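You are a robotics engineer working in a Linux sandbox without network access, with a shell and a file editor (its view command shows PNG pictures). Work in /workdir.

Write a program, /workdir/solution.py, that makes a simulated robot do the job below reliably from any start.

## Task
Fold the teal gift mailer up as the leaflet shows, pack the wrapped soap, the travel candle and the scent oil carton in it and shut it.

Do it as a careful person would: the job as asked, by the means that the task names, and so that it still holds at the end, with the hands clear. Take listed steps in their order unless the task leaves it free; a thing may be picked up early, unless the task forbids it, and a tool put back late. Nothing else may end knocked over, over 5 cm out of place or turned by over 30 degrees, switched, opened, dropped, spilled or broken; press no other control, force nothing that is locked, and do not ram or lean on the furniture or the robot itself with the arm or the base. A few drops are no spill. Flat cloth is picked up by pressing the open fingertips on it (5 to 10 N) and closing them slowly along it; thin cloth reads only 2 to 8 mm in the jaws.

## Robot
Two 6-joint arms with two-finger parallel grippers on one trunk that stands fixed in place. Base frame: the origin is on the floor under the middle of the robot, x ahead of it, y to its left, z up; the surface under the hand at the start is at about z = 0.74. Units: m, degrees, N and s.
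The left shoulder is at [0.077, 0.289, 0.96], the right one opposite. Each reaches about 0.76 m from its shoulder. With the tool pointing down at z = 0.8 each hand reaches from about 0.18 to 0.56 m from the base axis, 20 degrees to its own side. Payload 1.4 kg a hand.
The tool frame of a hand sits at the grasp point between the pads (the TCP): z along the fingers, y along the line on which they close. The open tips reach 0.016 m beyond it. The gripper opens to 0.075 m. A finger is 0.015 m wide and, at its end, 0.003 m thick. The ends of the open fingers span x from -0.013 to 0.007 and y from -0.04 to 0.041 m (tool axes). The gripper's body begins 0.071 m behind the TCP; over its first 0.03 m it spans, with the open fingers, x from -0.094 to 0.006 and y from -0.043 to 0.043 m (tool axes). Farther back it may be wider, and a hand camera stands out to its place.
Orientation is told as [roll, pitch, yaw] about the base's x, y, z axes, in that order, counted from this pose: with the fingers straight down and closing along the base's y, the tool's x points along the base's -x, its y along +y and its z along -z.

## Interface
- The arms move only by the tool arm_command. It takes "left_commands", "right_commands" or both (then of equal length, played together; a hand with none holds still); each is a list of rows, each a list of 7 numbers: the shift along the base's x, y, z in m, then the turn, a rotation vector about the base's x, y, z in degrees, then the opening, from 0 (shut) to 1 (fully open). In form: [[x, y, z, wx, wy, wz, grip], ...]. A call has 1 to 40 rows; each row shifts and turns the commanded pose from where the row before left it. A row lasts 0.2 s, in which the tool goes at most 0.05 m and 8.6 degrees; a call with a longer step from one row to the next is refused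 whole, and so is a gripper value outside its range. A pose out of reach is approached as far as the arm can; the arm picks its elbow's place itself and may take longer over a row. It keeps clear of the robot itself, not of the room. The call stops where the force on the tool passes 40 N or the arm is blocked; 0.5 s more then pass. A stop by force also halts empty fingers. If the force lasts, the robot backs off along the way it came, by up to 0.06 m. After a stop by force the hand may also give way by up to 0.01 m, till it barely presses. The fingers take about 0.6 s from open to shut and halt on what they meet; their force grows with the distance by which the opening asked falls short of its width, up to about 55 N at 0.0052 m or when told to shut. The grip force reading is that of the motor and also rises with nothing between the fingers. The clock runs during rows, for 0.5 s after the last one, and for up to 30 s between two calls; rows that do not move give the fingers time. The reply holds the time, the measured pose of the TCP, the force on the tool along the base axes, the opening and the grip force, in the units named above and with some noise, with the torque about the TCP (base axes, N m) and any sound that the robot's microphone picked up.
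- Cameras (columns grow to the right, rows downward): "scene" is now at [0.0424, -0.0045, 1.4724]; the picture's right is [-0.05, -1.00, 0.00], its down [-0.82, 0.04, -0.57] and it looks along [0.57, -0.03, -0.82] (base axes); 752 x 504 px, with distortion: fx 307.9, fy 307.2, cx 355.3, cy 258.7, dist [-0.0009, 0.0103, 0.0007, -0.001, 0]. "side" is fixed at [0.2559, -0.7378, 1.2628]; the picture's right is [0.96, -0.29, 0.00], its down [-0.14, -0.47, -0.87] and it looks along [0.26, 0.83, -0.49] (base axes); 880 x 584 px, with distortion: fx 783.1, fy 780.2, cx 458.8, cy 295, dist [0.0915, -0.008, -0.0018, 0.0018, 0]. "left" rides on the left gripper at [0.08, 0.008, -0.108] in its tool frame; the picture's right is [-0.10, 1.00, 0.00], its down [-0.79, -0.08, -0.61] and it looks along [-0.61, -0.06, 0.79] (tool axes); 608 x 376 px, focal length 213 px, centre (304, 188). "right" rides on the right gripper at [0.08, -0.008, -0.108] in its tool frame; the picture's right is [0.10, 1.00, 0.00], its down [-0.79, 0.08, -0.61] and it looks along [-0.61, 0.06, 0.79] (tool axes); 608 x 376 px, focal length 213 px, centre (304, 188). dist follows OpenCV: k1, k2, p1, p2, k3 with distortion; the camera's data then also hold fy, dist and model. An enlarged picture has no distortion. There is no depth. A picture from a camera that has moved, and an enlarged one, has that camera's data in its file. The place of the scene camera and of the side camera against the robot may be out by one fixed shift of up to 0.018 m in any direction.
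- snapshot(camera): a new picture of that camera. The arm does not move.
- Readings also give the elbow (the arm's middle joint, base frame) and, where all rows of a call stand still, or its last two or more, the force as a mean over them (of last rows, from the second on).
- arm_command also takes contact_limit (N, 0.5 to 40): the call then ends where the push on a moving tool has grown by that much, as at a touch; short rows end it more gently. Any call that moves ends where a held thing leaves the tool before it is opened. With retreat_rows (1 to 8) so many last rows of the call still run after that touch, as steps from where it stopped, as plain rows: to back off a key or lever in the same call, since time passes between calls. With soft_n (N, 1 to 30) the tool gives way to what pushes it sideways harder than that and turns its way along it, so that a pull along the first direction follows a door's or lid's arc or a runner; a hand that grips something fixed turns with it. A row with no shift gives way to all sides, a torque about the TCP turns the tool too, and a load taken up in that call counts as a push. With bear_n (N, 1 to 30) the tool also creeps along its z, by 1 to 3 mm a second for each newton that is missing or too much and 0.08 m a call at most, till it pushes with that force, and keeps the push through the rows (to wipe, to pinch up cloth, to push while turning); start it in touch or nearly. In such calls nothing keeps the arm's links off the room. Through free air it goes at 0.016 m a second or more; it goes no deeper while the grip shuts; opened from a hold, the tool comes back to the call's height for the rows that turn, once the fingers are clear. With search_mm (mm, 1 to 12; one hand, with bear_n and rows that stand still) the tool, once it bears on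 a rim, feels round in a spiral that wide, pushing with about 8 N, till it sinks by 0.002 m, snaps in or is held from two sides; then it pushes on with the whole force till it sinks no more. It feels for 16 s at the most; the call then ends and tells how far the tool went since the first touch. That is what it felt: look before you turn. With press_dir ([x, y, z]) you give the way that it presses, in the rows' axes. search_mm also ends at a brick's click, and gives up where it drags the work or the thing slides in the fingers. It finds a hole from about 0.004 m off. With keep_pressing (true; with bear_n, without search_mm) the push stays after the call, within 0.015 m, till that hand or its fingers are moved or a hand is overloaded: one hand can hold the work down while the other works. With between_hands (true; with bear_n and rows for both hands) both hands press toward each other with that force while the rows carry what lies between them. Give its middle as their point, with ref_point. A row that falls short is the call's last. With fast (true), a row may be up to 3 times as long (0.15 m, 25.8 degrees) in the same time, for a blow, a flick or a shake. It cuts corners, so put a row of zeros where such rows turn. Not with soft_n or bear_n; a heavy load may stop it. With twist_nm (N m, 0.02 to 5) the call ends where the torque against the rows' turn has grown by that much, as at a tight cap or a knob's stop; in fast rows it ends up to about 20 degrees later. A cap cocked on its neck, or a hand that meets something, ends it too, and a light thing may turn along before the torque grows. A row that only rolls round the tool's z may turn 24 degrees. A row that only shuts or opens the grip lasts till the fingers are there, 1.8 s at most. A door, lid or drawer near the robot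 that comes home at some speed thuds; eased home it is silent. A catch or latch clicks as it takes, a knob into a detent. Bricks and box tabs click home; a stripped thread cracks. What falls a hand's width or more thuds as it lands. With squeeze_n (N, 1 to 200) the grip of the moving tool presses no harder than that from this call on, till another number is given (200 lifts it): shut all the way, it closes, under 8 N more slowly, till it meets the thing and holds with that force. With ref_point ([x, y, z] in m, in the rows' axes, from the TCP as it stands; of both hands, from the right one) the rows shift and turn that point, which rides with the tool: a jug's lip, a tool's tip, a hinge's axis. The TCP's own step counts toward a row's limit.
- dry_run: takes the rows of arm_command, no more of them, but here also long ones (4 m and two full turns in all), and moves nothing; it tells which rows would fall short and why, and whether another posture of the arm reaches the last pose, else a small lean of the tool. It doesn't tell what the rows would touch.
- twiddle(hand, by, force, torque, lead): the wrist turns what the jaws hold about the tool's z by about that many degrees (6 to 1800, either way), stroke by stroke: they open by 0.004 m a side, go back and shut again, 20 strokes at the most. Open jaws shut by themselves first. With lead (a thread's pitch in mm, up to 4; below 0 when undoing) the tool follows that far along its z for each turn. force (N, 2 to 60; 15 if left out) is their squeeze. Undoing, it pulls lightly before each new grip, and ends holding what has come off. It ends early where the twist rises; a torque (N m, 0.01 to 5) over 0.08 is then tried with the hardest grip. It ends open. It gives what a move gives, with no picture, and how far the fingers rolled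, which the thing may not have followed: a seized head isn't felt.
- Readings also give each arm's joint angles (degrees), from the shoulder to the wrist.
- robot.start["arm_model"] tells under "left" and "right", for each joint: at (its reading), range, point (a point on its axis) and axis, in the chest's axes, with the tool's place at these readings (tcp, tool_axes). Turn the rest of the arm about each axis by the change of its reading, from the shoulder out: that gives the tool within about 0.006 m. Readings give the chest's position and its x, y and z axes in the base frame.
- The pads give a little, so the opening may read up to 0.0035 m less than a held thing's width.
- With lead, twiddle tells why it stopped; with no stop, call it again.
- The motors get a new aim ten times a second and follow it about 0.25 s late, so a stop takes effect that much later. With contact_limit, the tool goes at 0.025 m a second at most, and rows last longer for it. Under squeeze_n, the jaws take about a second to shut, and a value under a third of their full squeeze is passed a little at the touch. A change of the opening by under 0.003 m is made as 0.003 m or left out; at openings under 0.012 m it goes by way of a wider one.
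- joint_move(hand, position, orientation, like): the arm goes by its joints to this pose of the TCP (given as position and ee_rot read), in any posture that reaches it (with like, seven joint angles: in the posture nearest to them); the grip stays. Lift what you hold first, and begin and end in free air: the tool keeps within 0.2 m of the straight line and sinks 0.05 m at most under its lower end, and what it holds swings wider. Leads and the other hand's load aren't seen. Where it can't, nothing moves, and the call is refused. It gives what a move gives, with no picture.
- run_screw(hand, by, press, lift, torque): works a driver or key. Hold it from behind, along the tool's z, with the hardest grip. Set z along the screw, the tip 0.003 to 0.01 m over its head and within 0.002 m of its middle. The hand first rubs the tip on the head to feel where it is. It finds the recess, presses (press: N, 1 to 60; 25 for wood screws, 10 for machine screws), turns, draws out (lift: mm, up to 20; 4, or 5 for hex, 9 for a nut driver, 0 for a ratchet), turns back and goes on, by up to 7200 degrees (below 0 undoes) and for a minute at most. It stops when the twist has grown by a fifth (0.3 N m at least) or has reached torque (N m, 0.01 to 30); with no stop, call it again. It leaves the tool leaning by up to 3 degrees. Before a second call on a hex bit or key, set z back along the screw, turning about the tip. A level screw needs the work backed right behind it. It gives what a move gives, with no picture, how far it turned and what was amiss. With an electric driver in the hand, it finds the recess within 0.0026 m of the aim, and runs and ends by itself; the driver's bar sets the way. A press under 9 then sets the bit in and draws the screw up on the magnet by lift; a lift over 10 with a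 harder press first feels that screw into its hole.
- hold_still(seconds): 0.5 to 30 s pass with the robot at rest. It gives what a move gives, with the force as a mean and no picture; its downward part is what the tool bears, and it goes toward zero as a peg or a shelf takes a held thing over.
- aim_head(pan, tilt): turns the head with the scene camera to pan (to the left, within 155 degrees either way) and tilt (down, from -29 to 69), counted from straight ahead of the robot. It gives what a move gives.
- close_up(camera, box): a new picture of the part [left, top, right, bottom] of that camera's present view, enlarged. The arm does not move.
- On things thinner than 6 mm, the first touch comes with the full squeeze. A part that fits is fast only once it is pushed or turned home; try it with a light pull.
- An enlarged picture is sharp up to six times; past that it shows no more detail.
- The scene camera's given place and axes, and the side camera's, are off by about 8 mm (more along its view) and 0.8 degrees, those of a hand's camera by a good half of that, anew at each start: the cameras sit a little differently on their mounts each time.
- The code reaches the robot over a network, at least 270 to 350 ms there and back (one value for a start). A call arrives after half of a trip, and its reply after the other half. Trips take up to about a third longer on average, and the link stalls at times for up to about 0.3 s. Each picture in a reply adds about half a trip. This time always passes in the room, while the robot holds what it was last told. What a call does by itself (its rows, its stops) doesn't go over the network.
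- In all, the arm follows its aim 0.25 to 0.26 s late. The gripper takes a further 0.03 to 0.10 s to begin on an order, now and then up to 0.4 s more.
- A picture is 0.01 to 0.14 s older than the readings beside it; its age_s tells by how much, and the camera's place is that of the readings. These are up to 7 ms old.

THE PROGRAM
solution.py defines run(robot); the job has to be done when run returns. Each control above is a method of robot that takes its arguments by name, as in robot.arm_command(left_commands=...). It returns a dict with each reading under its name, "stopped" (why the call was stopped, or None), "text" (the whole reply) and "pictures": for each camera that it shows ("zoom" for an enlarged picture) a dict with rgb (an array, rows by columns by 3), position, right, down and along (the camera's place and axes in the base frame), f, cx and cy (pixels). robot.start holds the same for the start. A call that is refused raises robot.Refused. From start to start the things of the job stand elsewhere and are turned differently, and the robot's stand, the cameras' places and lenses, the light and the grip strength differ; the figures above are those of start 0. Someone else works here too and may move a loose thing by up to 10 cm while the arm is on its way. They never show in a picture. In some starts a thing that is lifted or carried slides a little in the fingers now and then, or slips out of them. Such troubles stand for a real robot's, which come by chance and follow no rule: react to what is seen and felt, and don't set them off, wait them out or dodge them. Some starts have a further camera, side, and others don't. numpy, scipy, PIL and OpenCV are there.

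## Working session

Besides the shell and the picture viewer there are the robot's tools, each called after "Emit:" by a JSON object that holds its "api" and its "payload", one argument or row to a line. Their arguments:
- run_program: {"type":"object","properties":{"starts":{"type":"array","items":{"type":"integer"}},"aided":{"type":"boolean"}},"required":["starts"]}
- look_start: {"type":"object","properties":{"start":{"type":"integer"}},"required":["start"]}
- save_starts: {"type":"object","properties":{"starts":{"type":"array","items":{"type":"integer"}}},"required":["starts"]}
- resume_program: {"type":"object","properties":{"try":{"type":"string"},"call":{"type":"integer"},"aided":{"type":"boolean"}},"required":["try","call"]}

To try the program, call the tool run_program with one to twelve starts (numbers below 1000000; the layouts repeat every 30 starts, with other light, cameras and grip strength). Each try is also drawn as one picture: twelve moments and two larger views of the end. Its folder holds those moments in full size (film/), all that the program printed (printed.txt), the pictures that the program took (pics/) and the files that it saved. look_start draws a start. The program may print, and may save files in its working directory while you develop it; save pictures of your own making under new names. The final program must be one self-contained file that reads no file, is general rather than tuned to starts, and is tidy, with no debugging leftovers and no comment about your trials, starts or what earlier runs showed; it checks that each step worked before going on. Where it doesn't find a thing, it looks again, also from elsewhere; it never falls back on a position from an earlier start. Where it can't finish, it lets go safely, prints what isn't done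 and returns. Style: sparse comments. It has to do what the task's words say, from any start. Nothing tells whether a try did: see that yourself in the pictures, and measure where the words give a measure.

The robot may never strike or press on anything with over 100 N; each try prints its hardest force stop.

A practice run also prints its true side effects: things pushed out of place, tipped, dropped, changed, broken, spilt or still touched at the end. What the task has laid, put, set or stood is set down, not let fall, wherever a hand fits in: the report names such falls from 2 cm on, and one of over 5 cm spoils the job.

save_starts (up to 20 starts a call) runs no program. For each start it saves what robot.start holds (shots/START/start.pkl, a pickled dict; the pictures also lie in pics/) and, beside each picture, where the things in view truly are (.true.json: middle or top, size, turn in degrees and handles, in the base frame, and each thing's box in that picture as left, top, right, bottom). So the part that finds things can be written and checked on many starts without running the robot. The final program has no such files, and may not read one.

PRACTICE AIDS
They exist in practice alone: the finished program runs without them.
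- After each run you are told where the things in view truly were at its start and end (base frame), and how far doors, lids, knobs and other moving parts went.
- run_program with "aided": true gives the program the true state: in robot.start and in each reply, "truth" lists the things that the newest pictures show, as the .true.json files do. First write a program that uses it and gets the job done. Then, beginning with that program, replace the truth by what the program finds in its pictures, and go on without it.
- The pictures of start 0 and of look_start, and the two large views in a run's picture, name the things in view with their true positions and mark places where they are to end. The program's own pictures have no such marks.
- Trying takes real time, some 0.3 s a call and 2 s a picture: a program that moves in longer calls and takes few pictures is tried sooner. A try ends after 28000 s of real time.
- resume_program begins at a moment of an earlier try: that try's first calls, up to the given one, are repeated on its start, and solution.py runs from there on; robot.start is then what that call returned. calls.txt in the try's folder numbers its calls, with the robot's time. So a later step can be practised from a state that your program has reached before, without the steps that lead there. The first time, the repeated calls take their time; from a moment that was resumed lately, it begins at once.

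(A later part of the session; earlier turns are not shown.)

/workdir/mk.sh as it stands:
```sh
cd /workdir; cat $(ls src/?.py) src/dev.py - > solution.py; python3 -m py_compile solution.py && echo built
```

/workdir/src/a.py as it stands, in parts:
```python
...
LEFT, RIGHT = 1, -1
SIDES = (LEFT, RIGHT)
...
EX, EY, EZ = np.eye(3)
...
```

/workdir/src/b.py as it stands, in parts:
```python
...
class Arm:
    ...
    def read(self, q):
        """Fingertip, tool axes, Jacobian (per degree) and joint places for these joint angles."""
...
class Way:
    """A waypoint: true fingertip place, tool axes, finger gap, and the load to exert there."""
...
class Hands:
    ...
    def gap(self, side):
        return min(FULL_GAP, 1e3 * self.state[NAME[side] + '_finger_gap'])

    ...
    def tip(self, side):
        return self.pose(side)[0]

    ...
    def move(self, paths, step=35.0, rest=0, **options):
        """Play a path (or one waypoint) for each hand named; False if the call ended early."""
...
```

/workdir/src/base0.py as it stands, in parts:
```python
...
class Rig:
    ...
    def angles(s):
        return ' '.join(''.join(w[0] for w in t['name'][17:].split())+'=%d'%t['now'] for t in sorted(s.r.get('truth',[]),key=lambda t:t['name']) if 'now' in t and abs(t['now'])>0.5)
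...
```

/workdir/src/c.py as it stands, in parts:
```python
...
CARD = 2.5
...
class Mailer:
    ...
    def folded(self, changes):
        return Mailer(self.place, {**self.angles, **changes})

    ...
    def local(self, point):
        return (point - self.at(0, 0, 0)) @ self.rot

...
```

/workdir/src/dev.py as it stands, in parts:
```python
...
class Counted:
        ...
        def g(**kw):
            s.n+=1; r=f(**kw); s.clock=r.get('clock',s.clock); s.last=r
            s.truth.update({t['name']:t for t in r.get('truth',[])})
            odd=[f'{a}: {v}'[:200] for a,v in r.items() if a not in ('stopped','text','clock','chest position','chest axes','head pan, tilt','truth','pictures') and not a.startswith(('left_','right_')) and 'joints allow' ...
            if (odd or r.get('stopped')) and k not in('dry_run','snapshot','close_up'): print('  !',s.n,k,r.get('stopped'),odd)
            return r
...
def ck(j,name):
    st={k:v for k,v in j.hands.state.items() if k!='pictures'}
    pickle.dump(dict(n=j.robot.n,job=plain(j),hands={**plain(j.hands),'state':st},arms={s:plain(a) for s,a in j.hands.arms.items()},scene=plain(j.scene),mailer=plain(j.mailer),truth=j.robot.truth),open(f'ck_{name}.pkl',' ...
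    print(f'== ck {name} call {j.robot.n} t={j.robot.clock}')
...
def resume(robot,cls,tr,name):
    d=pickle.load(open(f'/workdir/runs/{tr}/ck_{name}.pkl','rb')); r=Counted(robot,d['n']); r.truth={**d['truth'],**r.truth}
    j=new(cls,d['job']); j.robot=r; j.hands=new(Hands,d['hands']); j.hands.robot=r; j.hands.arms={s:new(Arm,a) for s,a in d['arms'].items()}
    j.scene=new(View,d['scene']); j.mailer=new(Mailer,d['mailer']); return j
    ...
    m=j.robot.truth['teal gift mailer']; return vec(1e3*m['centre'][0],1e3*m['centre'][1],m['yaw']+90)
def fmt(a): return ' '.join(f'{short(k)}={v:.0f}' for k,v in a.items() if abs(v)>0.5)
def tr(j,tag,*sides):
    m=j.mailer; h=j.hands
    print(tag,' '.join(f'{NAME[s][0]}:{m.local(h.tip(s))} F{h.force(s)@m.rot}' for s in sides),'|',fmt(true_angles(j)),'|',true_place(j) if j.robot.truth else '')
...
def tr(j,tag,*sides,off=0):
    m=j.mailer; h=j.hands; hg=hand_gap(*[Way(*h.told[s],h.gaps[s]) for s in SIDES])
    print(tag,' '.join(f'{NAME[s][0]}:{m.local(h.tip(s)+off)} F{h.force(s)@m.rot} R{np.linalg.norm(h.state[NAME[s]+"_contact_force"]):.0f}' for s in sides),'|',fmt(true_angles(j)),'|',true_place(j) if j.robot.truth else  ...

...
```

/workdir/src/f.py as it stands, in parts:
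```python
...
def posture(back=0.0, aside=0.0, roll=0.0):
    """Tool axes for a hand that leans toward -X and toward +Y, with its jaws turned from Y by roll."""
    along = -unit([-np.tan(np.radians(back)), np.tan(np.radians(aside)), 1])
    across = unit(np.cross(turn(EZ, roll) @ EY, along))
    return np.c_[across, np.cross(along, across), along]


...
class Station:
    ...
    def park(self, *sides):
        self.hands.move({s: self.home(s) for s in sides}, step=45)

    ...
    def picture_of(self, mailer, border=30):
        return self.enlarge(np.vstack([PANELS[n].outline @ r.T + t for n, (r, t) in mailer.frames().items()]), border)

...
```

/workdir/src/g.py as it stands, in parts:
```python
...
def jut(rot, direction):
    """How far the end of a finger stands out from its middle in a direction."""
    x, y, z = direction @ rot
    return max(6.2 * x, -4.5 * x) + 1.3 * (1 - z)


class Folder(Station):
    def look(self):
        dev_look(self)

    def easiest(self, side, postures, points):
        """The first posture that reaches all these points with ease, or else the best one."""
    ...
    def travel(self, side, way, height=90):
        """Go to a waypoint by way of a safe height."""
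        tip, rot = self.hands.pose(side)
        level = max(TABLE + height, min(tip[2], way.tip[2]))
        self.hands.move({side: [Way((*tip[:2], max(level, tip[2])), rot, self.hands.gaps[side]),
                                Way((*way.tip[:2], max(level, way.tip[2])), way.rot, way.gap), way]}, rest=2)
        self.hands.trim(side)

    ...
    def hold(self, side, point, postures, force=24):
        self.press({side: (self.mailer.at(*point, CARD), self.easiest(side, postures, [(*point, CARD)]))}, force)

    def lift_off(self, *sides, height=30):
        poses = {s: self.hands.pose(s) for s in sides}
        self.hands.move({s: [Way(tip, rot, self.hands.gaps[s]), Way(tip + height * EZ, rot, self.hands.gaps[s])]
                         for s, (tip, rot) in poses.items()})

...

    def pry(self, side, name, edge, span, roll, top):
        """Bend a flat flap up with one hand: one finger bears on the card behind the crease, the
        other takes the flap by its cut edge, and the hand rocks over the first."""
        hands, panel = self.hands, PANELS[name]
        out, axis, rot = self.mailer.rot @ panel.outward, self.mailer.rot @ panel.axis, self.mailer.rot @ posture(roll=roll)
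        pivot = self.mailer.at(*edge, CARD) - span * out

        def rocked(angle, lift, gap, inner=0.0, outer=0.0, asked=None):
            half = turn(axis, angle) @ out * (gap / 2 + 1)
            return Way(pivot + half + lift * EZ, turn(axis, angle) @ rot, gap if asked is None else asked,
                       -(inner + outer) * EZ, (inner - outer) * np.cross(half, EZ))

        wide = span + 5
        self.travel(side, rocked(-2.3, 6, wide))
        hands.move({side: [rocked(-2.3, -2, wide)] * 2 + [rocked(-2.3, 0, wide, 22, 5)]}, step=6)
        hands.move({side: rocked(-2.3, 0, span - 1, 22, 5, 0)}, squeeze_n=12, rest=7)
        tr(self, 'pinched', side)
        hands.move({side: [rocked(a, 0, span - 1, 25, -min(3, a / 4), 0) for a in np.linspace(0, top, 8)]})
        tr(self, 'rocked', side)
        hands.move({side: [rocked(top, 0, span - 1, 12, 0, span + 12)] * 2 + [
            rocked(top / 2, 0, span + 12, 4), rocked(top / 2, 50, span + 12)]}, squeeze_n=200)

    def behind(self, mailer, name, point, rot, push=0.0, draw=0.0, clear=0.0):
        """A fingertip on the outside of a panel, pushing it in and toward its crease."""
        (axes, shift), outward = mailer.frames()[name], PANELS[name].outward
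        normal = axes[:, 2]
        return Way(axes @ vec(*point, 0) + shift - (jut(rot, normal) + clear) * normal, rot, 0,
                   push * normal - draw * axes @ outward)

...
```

```bash
cd /workdir && sed 's/ Lto=1//;s/ Lin=1//;s/ Rto=1//;s/ Lou=1 / /;s/ Rou=1 / /' runs/035_start0/printed.txt | cut -c1-190 | sed -n '1,52p' | grep -v "^slid\|  a69\|  a97"
```

```text
   posture -1 (10, -45, 0) 45.4
look 77 [406.4 188.1   8.3] 0.8 250 | front=17 back=40 lid=1 Lwi=12 | [ 9.4 21.1  0.3]
   posture 1 (15, 20, -90) 11.5
start l:[-112.3   41.3    3.9] F[-0.6  0.5  1.6] R1 r:[ 16.5 -35.9   8.3] F[  0.    0.5 -23.3] R24 | front=17 back=40 lid=1 Lwi=12 | [397. 167.   8.] 
  a36 extra 0.2 lag [ 0.5 -2.9  1.6] l:[-100.4   44.9   14.2] F[ 4.1 -0.3  4.6] R8 | front=28 back=39 lid=1 Lwi=12 | [400. 167.   7.] 
  a55 extra 0.4 lag [-0.  -2.5  2.1] l:[-87.8  44.5  30.3] F[ 3.4 -0.1  5.5] R7 | front=50 back=39 lid=1 Lwi=12 | [400. 167.   7.] 
  a74 extra 0.0 lag [-8.7 -1.4 -0.9] l:[-62.9  43.4  43.8] F[2.1 0.  5.7] R5 | front=79 back=39 lid=1 Lwi=12 | [400. 167.   7.] 
  a92 extra 0.0 lag [-3.3 -1.   0.5] l:[-51.3  43.   45.8] F[3.2 0.1 2.5] R6 | front=92 back=39 lid=1 Lwi=12 | [400. 167.   7.] 
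  a111 extra 0.0 lag [-1.9 -0.6 -0. ] l:[-38.6  42.6  43.6] F[ 3.8 -0.2 -0.9] R6 | front=109 back=39 lid=1 Lwi=12 | [400. 167.   7.] 
  a130 extra 0.0 lag [-4.  -0.  -0.5] l:[-24.4  42.   36.9] F[ 2.9 -0.1 -2. ] R6 | front=130 back=39 lid=1 Lwi=12 | [400. 167.   7.] 
  a142 extra 0.0 lag [-2.4 -0.1 -1.5] l:[-19.7  42.1  31.6] F[ 6.4 -0.3 -8.8] R10 | front=139 back=39 lid=1 Lfrea=-8 Lwi=12 Rfrea=-8 | [400. 167.   6.] 
  a154 extra 0.3 lag [-2.   0.3 -3. ] l:[-14.9  41.7  26. ] F[  8.7  -0.5 -18.8] R20 | front=148 back=39 lid=1 Lfrea=-31 Lwi=12 Rfrea=-31 | [400. 167.   6.] 
off l:[-32.8  32.6 109.2] F[-2.   0.7  3.4] R3 r:[ 17.8 -36.4   8.3] F[  0.2   1.  -23.8] R23 | front=80 back=39 lid=1 Lfrea=-17 Lwi=12 Rfrea=-17 | [400. 167.   6.] 
look 90 [409.7 187.8   7.1] 0.5 194 | front=80 back=39 lid=1 Lfrea=-17 Lwi=12 Rfrea=-17 | [ 9.7 20.8  1.1]
   posture -1 (0, -40, 0) 54.2
look 93 [409.7 187.9   7.2] 0.5 212 | front=80 back=39 lid=1 Lfrea=-17 Lwi=12 Rfrea=-17 | [ 9.7 20.9  0.2]
behind l:[151.9  79.6  42.3] F[ 0.7 -1.5 -0.4] R3 r:[ -16.4 -122.7    5.2] F[ -0.2   0.1 -23. ] R22 | front=82 back=37 Lfrea=-17 Lwi=14 Rfrea=-17 Rbaea=1 Rou=4 | [401. 167.   6.] 
  a68 extra 0.0 lag [5.8 0.5 7.2] l:[95.5 75.5 89.3] F[-0.9 -0.2  1.1] R2 | front=82 back=71 lid=1 Lfrea=-17 Lwi=27 Rfrea=-17 Rbaea=-4 Rou=5 Rto=2 | [401. 167.   6.] 
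  a126 extra 0.0 lag [3.5 0.6 4.7] l:[-5.8 75.4 86.5] F[-1.6  1.1  0.1] R3 | front=82 back=71 lid=4 Lfrea=-17 Lwi=12 Rfrea=-17 Rbaea=-1 | [401. 167.   6.] 
  a134 extra 0.0 lag [ 8.3  3.2 -2.9] l:[20.5 58.8 39.5] F[-2.5 -0.2 -5.4] R6 | front=82 back=140 lid=3 Lfrea=-17 Lbaea=-7 Lwi=12 Rfrea=-17 Rbaea=-7 | [401. 167.   6.] 
  a143 extra 0.1 lag [ 4.1  3.1 -3.8] l:[18.9 58.9 35.2] F[ -6.   -0.2 -10.4] R12 | front=82 back=144 lid=3 Lfrea=-17 Lbaea=-16 Lwi=12 Rfrea=-17 Rbaea=-16 | [401. 167.   6.] 
  a152 extra 0.6 lag [ 3.   3.1 -5.7] l:[15.2 58.9 31.1] F[ -7.4  -0.7 -17.2] R19 | front=82 back=148 lid=3 Lfrea=-17 Lbaea=-25 Lwi=12 Rfrea=-17 Rbaea=-25 | [401. 167.   6.] 
off l:[ 92.2 180.3 103.6] F[-0.3  0.4  0.5] R3 r:[ -16.4 -122.6    5.2] F[ -0.2   0.1 -23. ] R23 | front=80 back=148 lid=3 Lfrea=-17 Lbaea=-11 Lwi=12 Rfrea=-17 Rbaea=-11 | [401. 167.   6.] 
look 109 [410.  187.9   7. ] 0.5 221 | front=80 back=85 lid=1 Lfrea=-17 Lbaea=-11 Lwi=12 Rfrea=-17 Rbaea=-11 | [10.  20.9  1. ]
== ck walls call 109 t=251.5
   posture -1 (15, -25, 90) 67.7
look 112 [409.8 187.6   7. ] 0.4 163 | front=80 back=85 lid=1 Lfrea=-17 Lbaea=-11 Lwi=12 Rfrea=-17 Rbaea=-11 | [ 9.8 20.6  1. ]
ear 8 lag [-3.4  2.6 -0.9] l:[-52.9 123.8  18.9] F[-0.4  1.8  4.4] R0 | front=80 back=85 lid=1 Lfrea=17 Lbaea=-11 Lwi=12 Rfrea=-17 Rbaea=-11 | [401. 167.   6.] 
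ear 34 lag [1.7 3.1 1.4] l:[-43.  119.6  19.1] F[-0.4  1.5  4.8] R4 | front=80 back=85 lid=1 Lfrea=30 Lbaea=-11 Lwi=12 Rfrea=-17 Rbaea=-11 | [401. 167.   6.] 
ear 60 lag [1.3 2.3 0.9] l:[-30.1 110.4  21.7] F[-0.3  0.3  2.7] R2 | front=80 back=85 lid=1 Lfrea=59 Lbaea=-11 Lwi=12 Rfrea=-17 Rbaea=-11 | [401. 167.   6.] 
ear 85 lag [-0.6  2.2 -0.5] l:[-21.1  95.4  24.3] F[-0.2 -0.5  1.3] R3 | front=81 back=85 lid=1 Lfrea=90 Lbaea=-11 Lwi=12 Rfrea=-17 Rbaea=-11 | [401. 167.   6.] 
ear 111 lag [ 1.4  1.8 -0.2] l:[-23.6  78.7  23.9] F[-0.4 -0.8  0.2] R1 | front=79 back=85 lid=1 Lfrea=117 Lbaea=-11 Lwi=12 Rfrea=-17 Rbaea=-11 | [401. 167.   6.] 
ear 136 lag [3.  1.4 0.4] l:[-33.6  63.9  21.9] F[-0.3 -0.8 -0.1] R1 | front=77 back=85 lid=1 Lfrea=142 Lbaea=-11 Lwi=12 Rfrea=-17 Rbaea=-11 | [401. 167.   6.] 
ear 162 lag [2.8 0.4 2. ] l:[-45.1  56.1  18.4] F[-0.8  0.1  1. ] R2 | front=75 back=85 lid=1 Lfrea=170 Lbaea=-11 Lwi=12 Rfrea=-17 Rbaea=-11 | [401. 167.   6.] 
ear 14 lag [1.  3.  1.2] l:[ 54.1 123.9  16.9] F[-0.8  0.7  0.8] R5 | front=75 back=85 lid=1 Lfrea=92 Lbaea=22 Lwi=12 Rfrea=-17 Rbaea=-11 | [401. 167.   6.] 
ear 38 lag [-0.5  2.9  0.8] l:[ 38.9 119.5  18.7] F[-0.9  0.4  1.1] R2 | front=75 back=85 lid=1 Lfrea=92 Lbaea=46 Lwi=12 Rfrea=-17 Rbaea=-11 | [401. 167.   6.] 
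ear 63 lag [-2.5 -1.  -0.9] l:[ 27.1 109.7  21.5] F[ 0.  -2.  -1.6] R5 | front=75 back=85 lid=1 Lfrea=92 Lbaea=63 Lwi=16 Rfrea=-17 Rbaea=-11 | [400. 167.   6.] 
ear 88 lag [-13.8  -6.8  -6.5] l:[ 33.4 102.   27.6] F[ 1.1 -3.9 -4.1] R7 | front=75 back=85 lid=1 Lfrea=92 Lbaea=68 Lou=-4 Lwi=62 Rfrea=-17 Rbaea=-11 Rou=3 | [401. 167.   6.] 
ear 113 lag [-21.7 -11.3  -8.5] l:[42.1 91.7 29.5] F[-2.  -2.7  0.1] R7 | front=75 back=85 lid=1 Lfrea=92 Lbaea=100 Lou=-2 Lwi=120 Rfrea=-17 Rbaea=-11 Rou=3 | [401. 166.   6.] 
ear 137 lag [-5.6  3.4 -3.2] l:[33.7 62.5 23.5] F[-1.4  0.5  2.8] R1 | front=75 back=76 lid=1 Lfrea=92 Lbaea=141 Lwi=64 Rfrea=-17 Rbaea=-11 | [401. 166.   6.] 
ear 162 lag [-6.8  2.2 -4.2] l:[48.6 54.  23.4] F[-0.4  0.4  1.4] R2 | front=75 back=73 lid=1 Lfrea=92 Lbaea=165 Lwi=64 Rfrea=-17 Rbaea=-11 | [401. 166.   6.] 
look 149 [410.1 187.2   7. ] 0.6 240 | front=80 back=73 lid=1 Lfrea=91 Lbaea=88 Lwi=64 Rfrea=-17 Rbaea=-11 | [ 9.1 20.2  1. ]
== ck earsL call 149 t=312.6
   posture 1 (15, 25, -90) 33.4
look 152 [410.1 187.3   7. ] 0.5 216 | front=80 back=73 lid=1 Lfrea=91 Lbaea=88 Lwi=64 Rfrea=-17 Rbaea=-11 | [ 9.1 20.3  1. ]
ear 8 lag [-3.9 -1.9 -2.8] r:[ -52.6 -124.4   20.8] F[ 0.7 -0.2  0.5] R1 | front=80 back=73 lid=1 Lfrea=91 Lbaea=88 Lwi=64 Rfrea=17 Rbaea=-11 | [401. 167.   6.] 
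ear 34 lag [ 1.5 -0.9 -0.2] r:[ -42.8 -121.9   20.8] F[0.9 0.2 0.4] R5 | front=80 back=73 lid=1 Lfrea=91 Lbaea=88 Lwi=64 Rfrea=26 Rbaea=-11 | [401. 167.   6.] 
```

View /workdir/runs/035_start0/film.png

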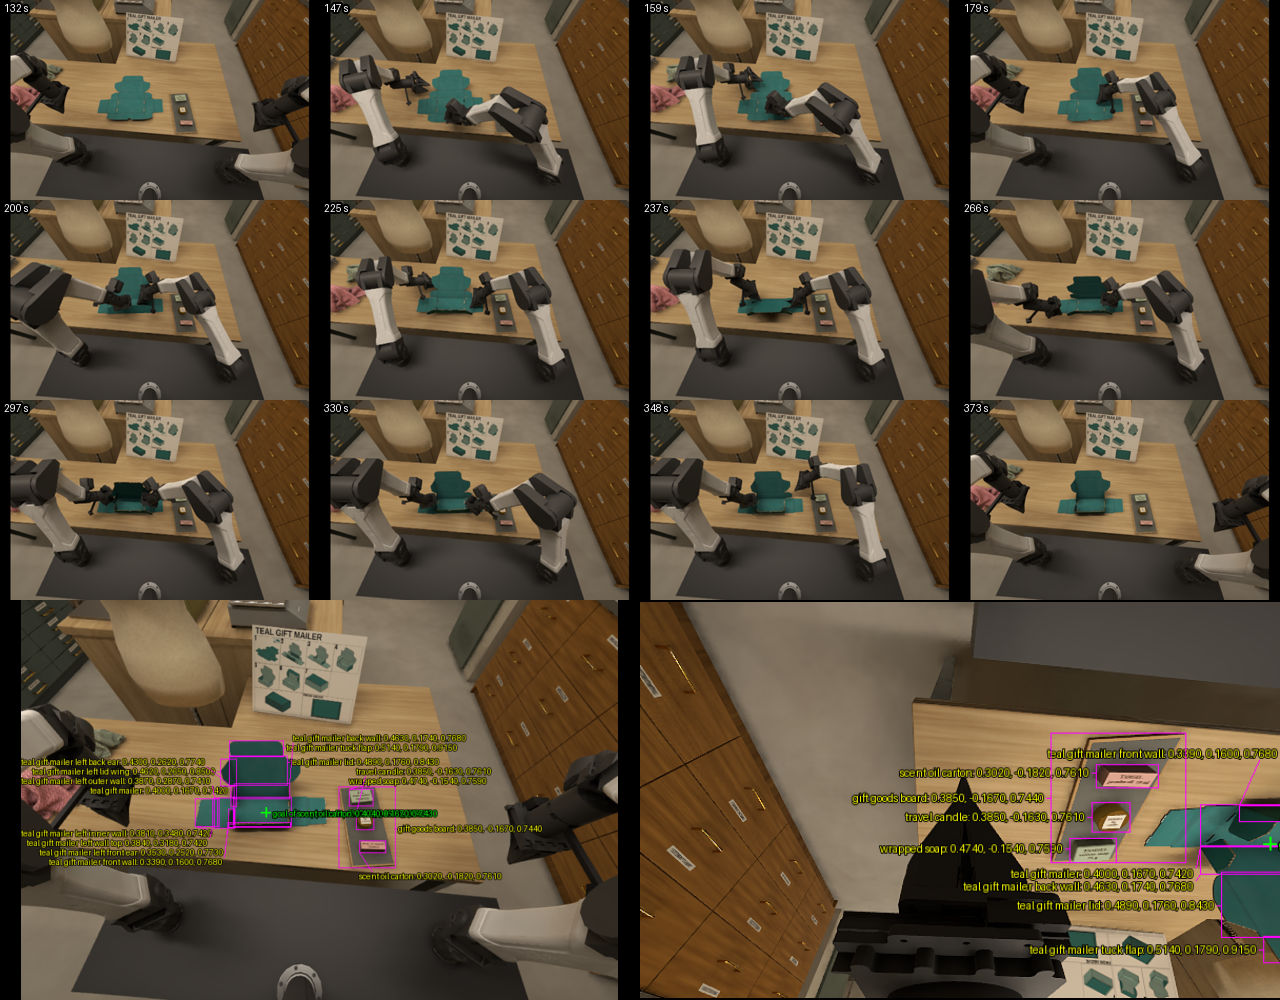

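```bash
cd /workdir
python3 - <<'E'
s=open('src/g.py').read()
s=s.replace("def pry(self, side, name, edge, span, roll, top):","def pry(self, side, name, edge, span, rot, top):")
s=s.replace("""        out, axis, rot = self.mailer.rot @ panel.outward, self.mailer.rot @ panel.axis, self.mailer.rot @ posture(roll=roll)
        pivot = self.mailer.at(*edge, CARD) - span * out
""","""        out, axis = self.mailer.rot @ panel.outward, self.mailer.rot @ panel.axis
        pivot = self.mailer.at(*edge, CARD + jut(rot, -EZ)) - span * out
""")
open('src/g.py','w').write(s)
s=open('src/h.py').read()
s+='''
    def pry_side(self, side):
        rot = self.easiest(side, [(b, 0, 0) for b in (20, 27, 34)], [(-12, 180 * side, 3)])
        self.pry(side, ('inner', side), (-12, 208.8 * side), 59, rot, 30)

    def roll_side(self, side):
        m, hands = self.mailer, self.hands
        outer, top, inner = ((name, side) for name in ('outer', 'top', 'inner'))
        self.hold(-side, (5, -55 * side), [(b, -10 * side, 0) for b in (27, 35, 42)], 16)
        self.look()
        first = m.angles[top] + m.angles[inner]

        def at(angle, clear=0.0):
            """The angle is that of the inner wall against the table; the outer wall takes the first 90 degrees."""
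            raised = np.clip(angle - first, 0, 90)
            fold = angle - raised
            shape = m.folded({outer: raised, top: (fold - first) / 2 * (1 + first / (180 - first)), inner: 0})
            shape.angles[inner] = fold - shape.angles[top]
            rot = m.rot @ posture(27, side * np.interp(angle, (40, 100, 170), (45, 25, 0)))
            way = self.behind(shape, inner, (0, 193 * side), rot, np.interp(angle, (100, 120), (1.4, 2.8)), 0, clear)
            if angle > 120:
                to_wall = 94.6 + np.interp(angle, (180, 205), (9, 0)) - side * m.local(way.tip)[1]
                way.gap = np.interp(angle, (120, 170), (0, 1)) * to_wall
                way.tip += side * way.gap / 2 * rot[:, 1]
            return way

        start = at(first)
        start = Way(m.at(0, 215 * side, jut(start.rot, -EZ) + 2), start.rot)
        self.travel(side, start)
        hands.move({side: Way(start.tip - m.way(0, 18 * side, 0), start.rot)}, step=10)
        for a in (first + 10, first + 35, first + 60, first + 90, 125, 150, 170, 185, 200, 215, 235, 255, 270):
            hands.move({side: [at(a - 6), at(a)]}, step=15)
            self.picture_of(m)
            tr(self, f'side {a:.0f} gap {hands.gap(side):.0f} lag {m.local(at(a).tip) - m.local(self.hands.tip(side))}', side)
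        way = at(270)
        hands.move({side: Way(way.tip, way.rot, 0, m.way(0, -2 * side, -2))}, squeeze_n=25, rest=6)
        self.picture_of(m)
        tr(self, f'pinched gap {hands.gap(side):.1f}', side)
        hands.move({side: [Way(way.tip, way.rot, 30)] * 3 + [Way(way.tip - 70 * way.rot[:, 2], way.rot, 30)]}, squeeze_n=200)
        self.lift_off(-side, height=70)
'''
open('src/h.py','w').write(s)
s=open('src/dev.py').read()
s=s.replace("if abs(v)>0.5)","if abs(v)>1.6)")
open('src/dev.py','w').write(s)
E
sh mk.sh <<'E'
def run(robot):
    j=resume(robot,Builder,'035_start0','ears'); h=j.hands; m=j.mailer
    for k in range(3):
        j.pry_side(RIGHT); j.park(RIGHT); j.look()
        if m.angles['inner',RIGHT]>13: break
    else: return
    ck(j,'priedR')
    j.roll_side(RIGHT); j.park(*SIDES); j.look(); ck(j,'sideR')
E
```

```text
built
```

Emit:
{"api": "resume_program", "payload": {
  "try": "035_start0",
  "call": 189,
  "aided": true
}}

```text
start 0: the program ran to its end; ended at 472 s after 51 calls; force stops 0; side effects: none; picture: runs/036_start0/film.png
truly, at the start (base frame, m): teal gift mailer middle [0.413, 0.13, 0.741], turned -81.0 degrees; wrapped soap middle [0.474, -0.154, 0.759], turned 101.0 degrees; teal gift mailer inside top [0.417, 0.131, 0.743], turned -81.0 degrees; travel candle middle [0.385, -0.163, 0.761], turned 98.0 degrees; scent oil carton middle [0.302, -0.182, 0.761], turned 93.0 degrees; teal gift mailer front wall middle [0.332, 0.117, 0.741], turned to 0.0 degrees (shut 90.0, open 0.0); teal gift mailer left front ear middle [0.316, 0.23, 0.741], turned to -0.0 degrees (shut 90.0, open 0.0); teal gift mailer right front ear middle [0.351, 0.005, 0.741], turned to -0.0 degrees (shut 90.0,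 open 0.0); teal gift mailer left outer wall middle [0.394, 0.249, 0.741], turned to -0.0 degrees (shut 90.0, open 0.0); teal gift mailer right outer wall middle [0.431, 0.01, 0.741], turned to -0.0 degrees (shut 90.0, open 0.0); teal gift mailer left wall top middle [0.389, 0.28, 0.741], turned to 0.0 degrees (shut 90.0, open 0.0); gift goods board middle [0.385, -0.167, 0.744], turned 98.0 degrees; teal gift mailer back wall middle [0.493, 0.143, 0.741], turned to -0.0 degrees (shut 90.0, open 0.0); teal gift mailer right wall top middle [0.436, -0.02, 0.741], turned to 0.0 degrees (shut 90.0, open 0.0); teal gift mailer left inner wall middle [0.385, 0.31, 0.741], turned to 0.0 degrees (shut 90.0, open 0.0); teal gift mailer left back ear middle [0.474, 0.254, 0.741], turned to 0.0 degrees (shut 90.0, open 0.0)
truly, at the end (base frame, m): teal gift mailer middle [0.401, 0.165, 0.741], turned -99.0 degrees; wrapped soap middle [0.474, -0.154, 0.759], turned 101.0 degrees; teal gift mailer inside top [0.405, 0.165, 0.743], turned -99.0 degrees; travel candle middle [0.385, -0.163, 0.761], turned 98.0 degrees; scent oil carton middle [0.302, -0.182, 0.761], turned 93.0 degrees; teal gift mailer left front ear middle [0.377, 0.26, 0.773], turned to 90.8 degrees (shut 90.0, open 0.0); teal gift mailer left inner wall middle [0.428, 0.346, 0.743], turned to 0.7 degrees (shut 90.0, open 0.0); teal gift mailer left wall top middle [0.423, 0.316, 0.742], turned to 0.8 degrees (shut 90.0, open 0.0); teal gift mailer left lid wing middle [0.489, 0.248, 0.849], turned to 49.3 degrees (shut 90.0, open 0.0); teal gift mailer left outer wall middle [0.419, 0.285, 0.742], turned to 0.5 degrees (shut 90.0, open 0.0); teal gift mailer left back ear middle [0.454, 0.249, 0.774],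 turned to 87.2 degrees (shut 90.0, open 0.0); teal gift mailer front wall middle [0.341, 0.175, 0.768], turned to 76.0 degrees (shut 90.0, open 0.0); teal gift mailer tuck flap middle [0.514, 0.148, 0.915], turned to -0.0 degrees (shut 90.0, open 0.0); teal gift mailer lid middle [0.489, 0.152, 0.843], turned to -0.8 degrees (shut 90.0, open 0.0); teal gift mailer back wall middle [0.463, 0.156, 0.768], turned to 71.2 degrees (shut 90.0, open 0.0); gift goods board middle [0.385, -0.167, 0.744], turned 98.0 degrees
truly, parts that move: teal gift mailer front wall turns from 90 (shut) to 0 (open) degrees: 0 at the start, 0 to 148.3 on the way, 76 at the end; teal gift mailer left front ear turns from 90 (shut) to 0 (open) degrees: -0 at the start, -31 to 170.5 on the way, 90.8 at the end; teal gift mailer right front ear turns from 90 (shut) to 0 (open) degrees: -0 at the start, -31 to 165.6 on the way, 88.1 at the end; teal gift mailer left outer wall turns from 90 (shut) to 0 (open) degrees: -0 at the start, -3.8 to 14 on the way, 0.5 at the end; teal gift mailer right outer wall turns from 90 (shut) to 0 (open) degrees: -0 at the start, -1.6 to 94.2 on the way, 57.4 at the end; teal gift mailer left wall top turns from 90 (shut) to 0 (open) degrees: 0 at the start, 0 to 0.9 on the way, 0.8 at the end; teal gift mailer back wall turns from 90 (shut) to 0 (open) degrees: -0 at the start, -0 to 148.1 on the way, 71.2 at the end; teal gift mailer right wall top turns from 90 (shut) to 0 (open) degrees: 0 at the start, -1 to 36.7 on the way, 19.4 at the end
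1.7] F[ 0.3  1.8 -1.2] R3 | front=74 back=72 Lfrea=91 Lbaea=87 Lwi=61 Rfrea=88 Rbaea=87 Rou=47 Rto=10 Rin=32 Rwi=4 | [399. 162.   6.] 
side 106 gap 0 lag [ 0.1 -0.6 -4.3] r:[ -0.1 -84.6 104.4] F[ 0.2  1.4 -1.8] R6 | front=74 back=72 Lfrea=91 Lbaea=87 Lwi=61 Rfrea=88 Rbaea=87 Rou=82 Rto=7 Rin=27 Rwi=4 | [399. 162.   6.] 
side 125 gap 4 lag [ 1.6 -5.4 -5.1] r:[ -1.4 -69.1 100.6] F[ 0.1  0.9 -2.4] R2 | front=74 back=72 Lfrea=91 Lbaea=87 Lwi=61 Rfrea=91 Rbaea=91 Rou=91 Rto=9 Rin=31 Rwi=4 | [399. 162.   6.] 
side 150 gap 26 lag [ 1.  -3.3 -3.4] r:[ -0.3 -69.4  86.9] F[ 0.4  0.6 -2.9] R3 | front=74 back=72 Lfrea=91 Lbaea=87 Lwi=61 Rfrea=104 Rbaea=102 Rou=94 Rto=14 Rin=41 Rwi=4 | [399. 162.   6.] 
side 170 gap 51 lag [ 1.2 -3.7 -1.9] r:[ -1.2 -74.5  74.4] F[-0.3 -0.9 -2.4] R6 | front=74 back=72 Lfrea=91 Lbaea=87 Lwi=61 Rfrea=105 Rbaea=102 Rou=94 Rto=17 Rin=61 Rwi=4 | [399. 162.   6.] 
side 185 gap 51 lag [-0.4  2.9 -0.1] r:[  0.4 -79.   62.2] F[-0.2 -0.8 -2.3] R6 | front=74 back=72 Lfrea=91 Lbaea=87 Lwi=61 Rfrea=95 Rbaea=94 Rou=92 Rto=17 Rin=82 Rwi=4 | [399. 162.   6.] 
side 200 gap 45 lag [-0.2  8.5  1. ] r:[  0.2 -82.1  50.3] F[-0.5 -0.9 -2.1] R4 | front=74 back=72 Lfrea=91 Lbaea=87 Lwi=61 Rfrea=89 Rbaea=89 Rou=89 Rto=17 Rin=104 Rwi=4 | [399. 162.   6.] 
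side 215 gap 42 lag [-0.3  8.2 -0.7] r:[  0.3 -82.6  41.8] F[ 0.  -1.1 -2.5] R2 | front=74 back=72 Lfrea=91 Lbaea=87 Lwi=61 Rfrea=89 Rbaea=89 Rou=89 Rto=16 Rin=116 Rwi=4 | [399. 162.   6.] 
  ! 229 arm_command stopped in row 2 (right hand): the held thing left the tool; the commanded pose is now the measured one []
side 235 gap 32 lag [-4.3 -1.2 -8.3] r:[  4.3 -77.2  37.7] F[0. 0. 0.] R1 | front=74 back=72 Lfrea=91 Lbaea=87 Lwi=61 Rfrea=90 Rbaea=90 Rou=90 Rto=19 Rin=120 Rwi=4 | [400. 165.   6.] 
side 255 gap 24 lag [ -6.7  -3.  -16.4] r:[  6.7 -81.2  37.7] F[ 1.1 -2.2 -4.7] R6 | front=75 back=73 Lfrea=91 Lbaea=87 Lwi=61 Rfrea=90 Rbaea=89 Rou=90 Rto=30 Rin=117 Rwi=4 | [401. 164.   6.] 
side 270 gap 22 lag [ -7.2  -6.7 -19.4] r:[  7.2 -82.5  37.6] F[ 1.5 -2.3 -4.9] R6 | front=75 back=73 Lfrea=91 Lbaea=87 Lwi=61 Rfrea=90 Rbaea=89 Rou=90 Rto=35 Rin=117 Rwi=4 | [401. 164.   7.] 
pinched gap 22.1 r:[  7.1 -75.   37.9] F[ 1.4  1.7 -6.3] R8 | front=76 back=74 Lfrea=91 Lbaea=87 Lwi=61 Rfrea=89 Rbaea=89 Rou=90 Rto=37 Rin=114 Rwi=4 | [402. 170.   7.] 
look 240 [411.4 181.    0.9] 0.1 20 | front=76 back=71 Lfrea=91 Lbaea=87 Lwi=49 Rfrea=88 Rbaea=87 Rou=57 Rto=19 Rin=81 Rwi=4 | [10.4 16.   9.9]
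== ck sideR call 240 t=470.7
```

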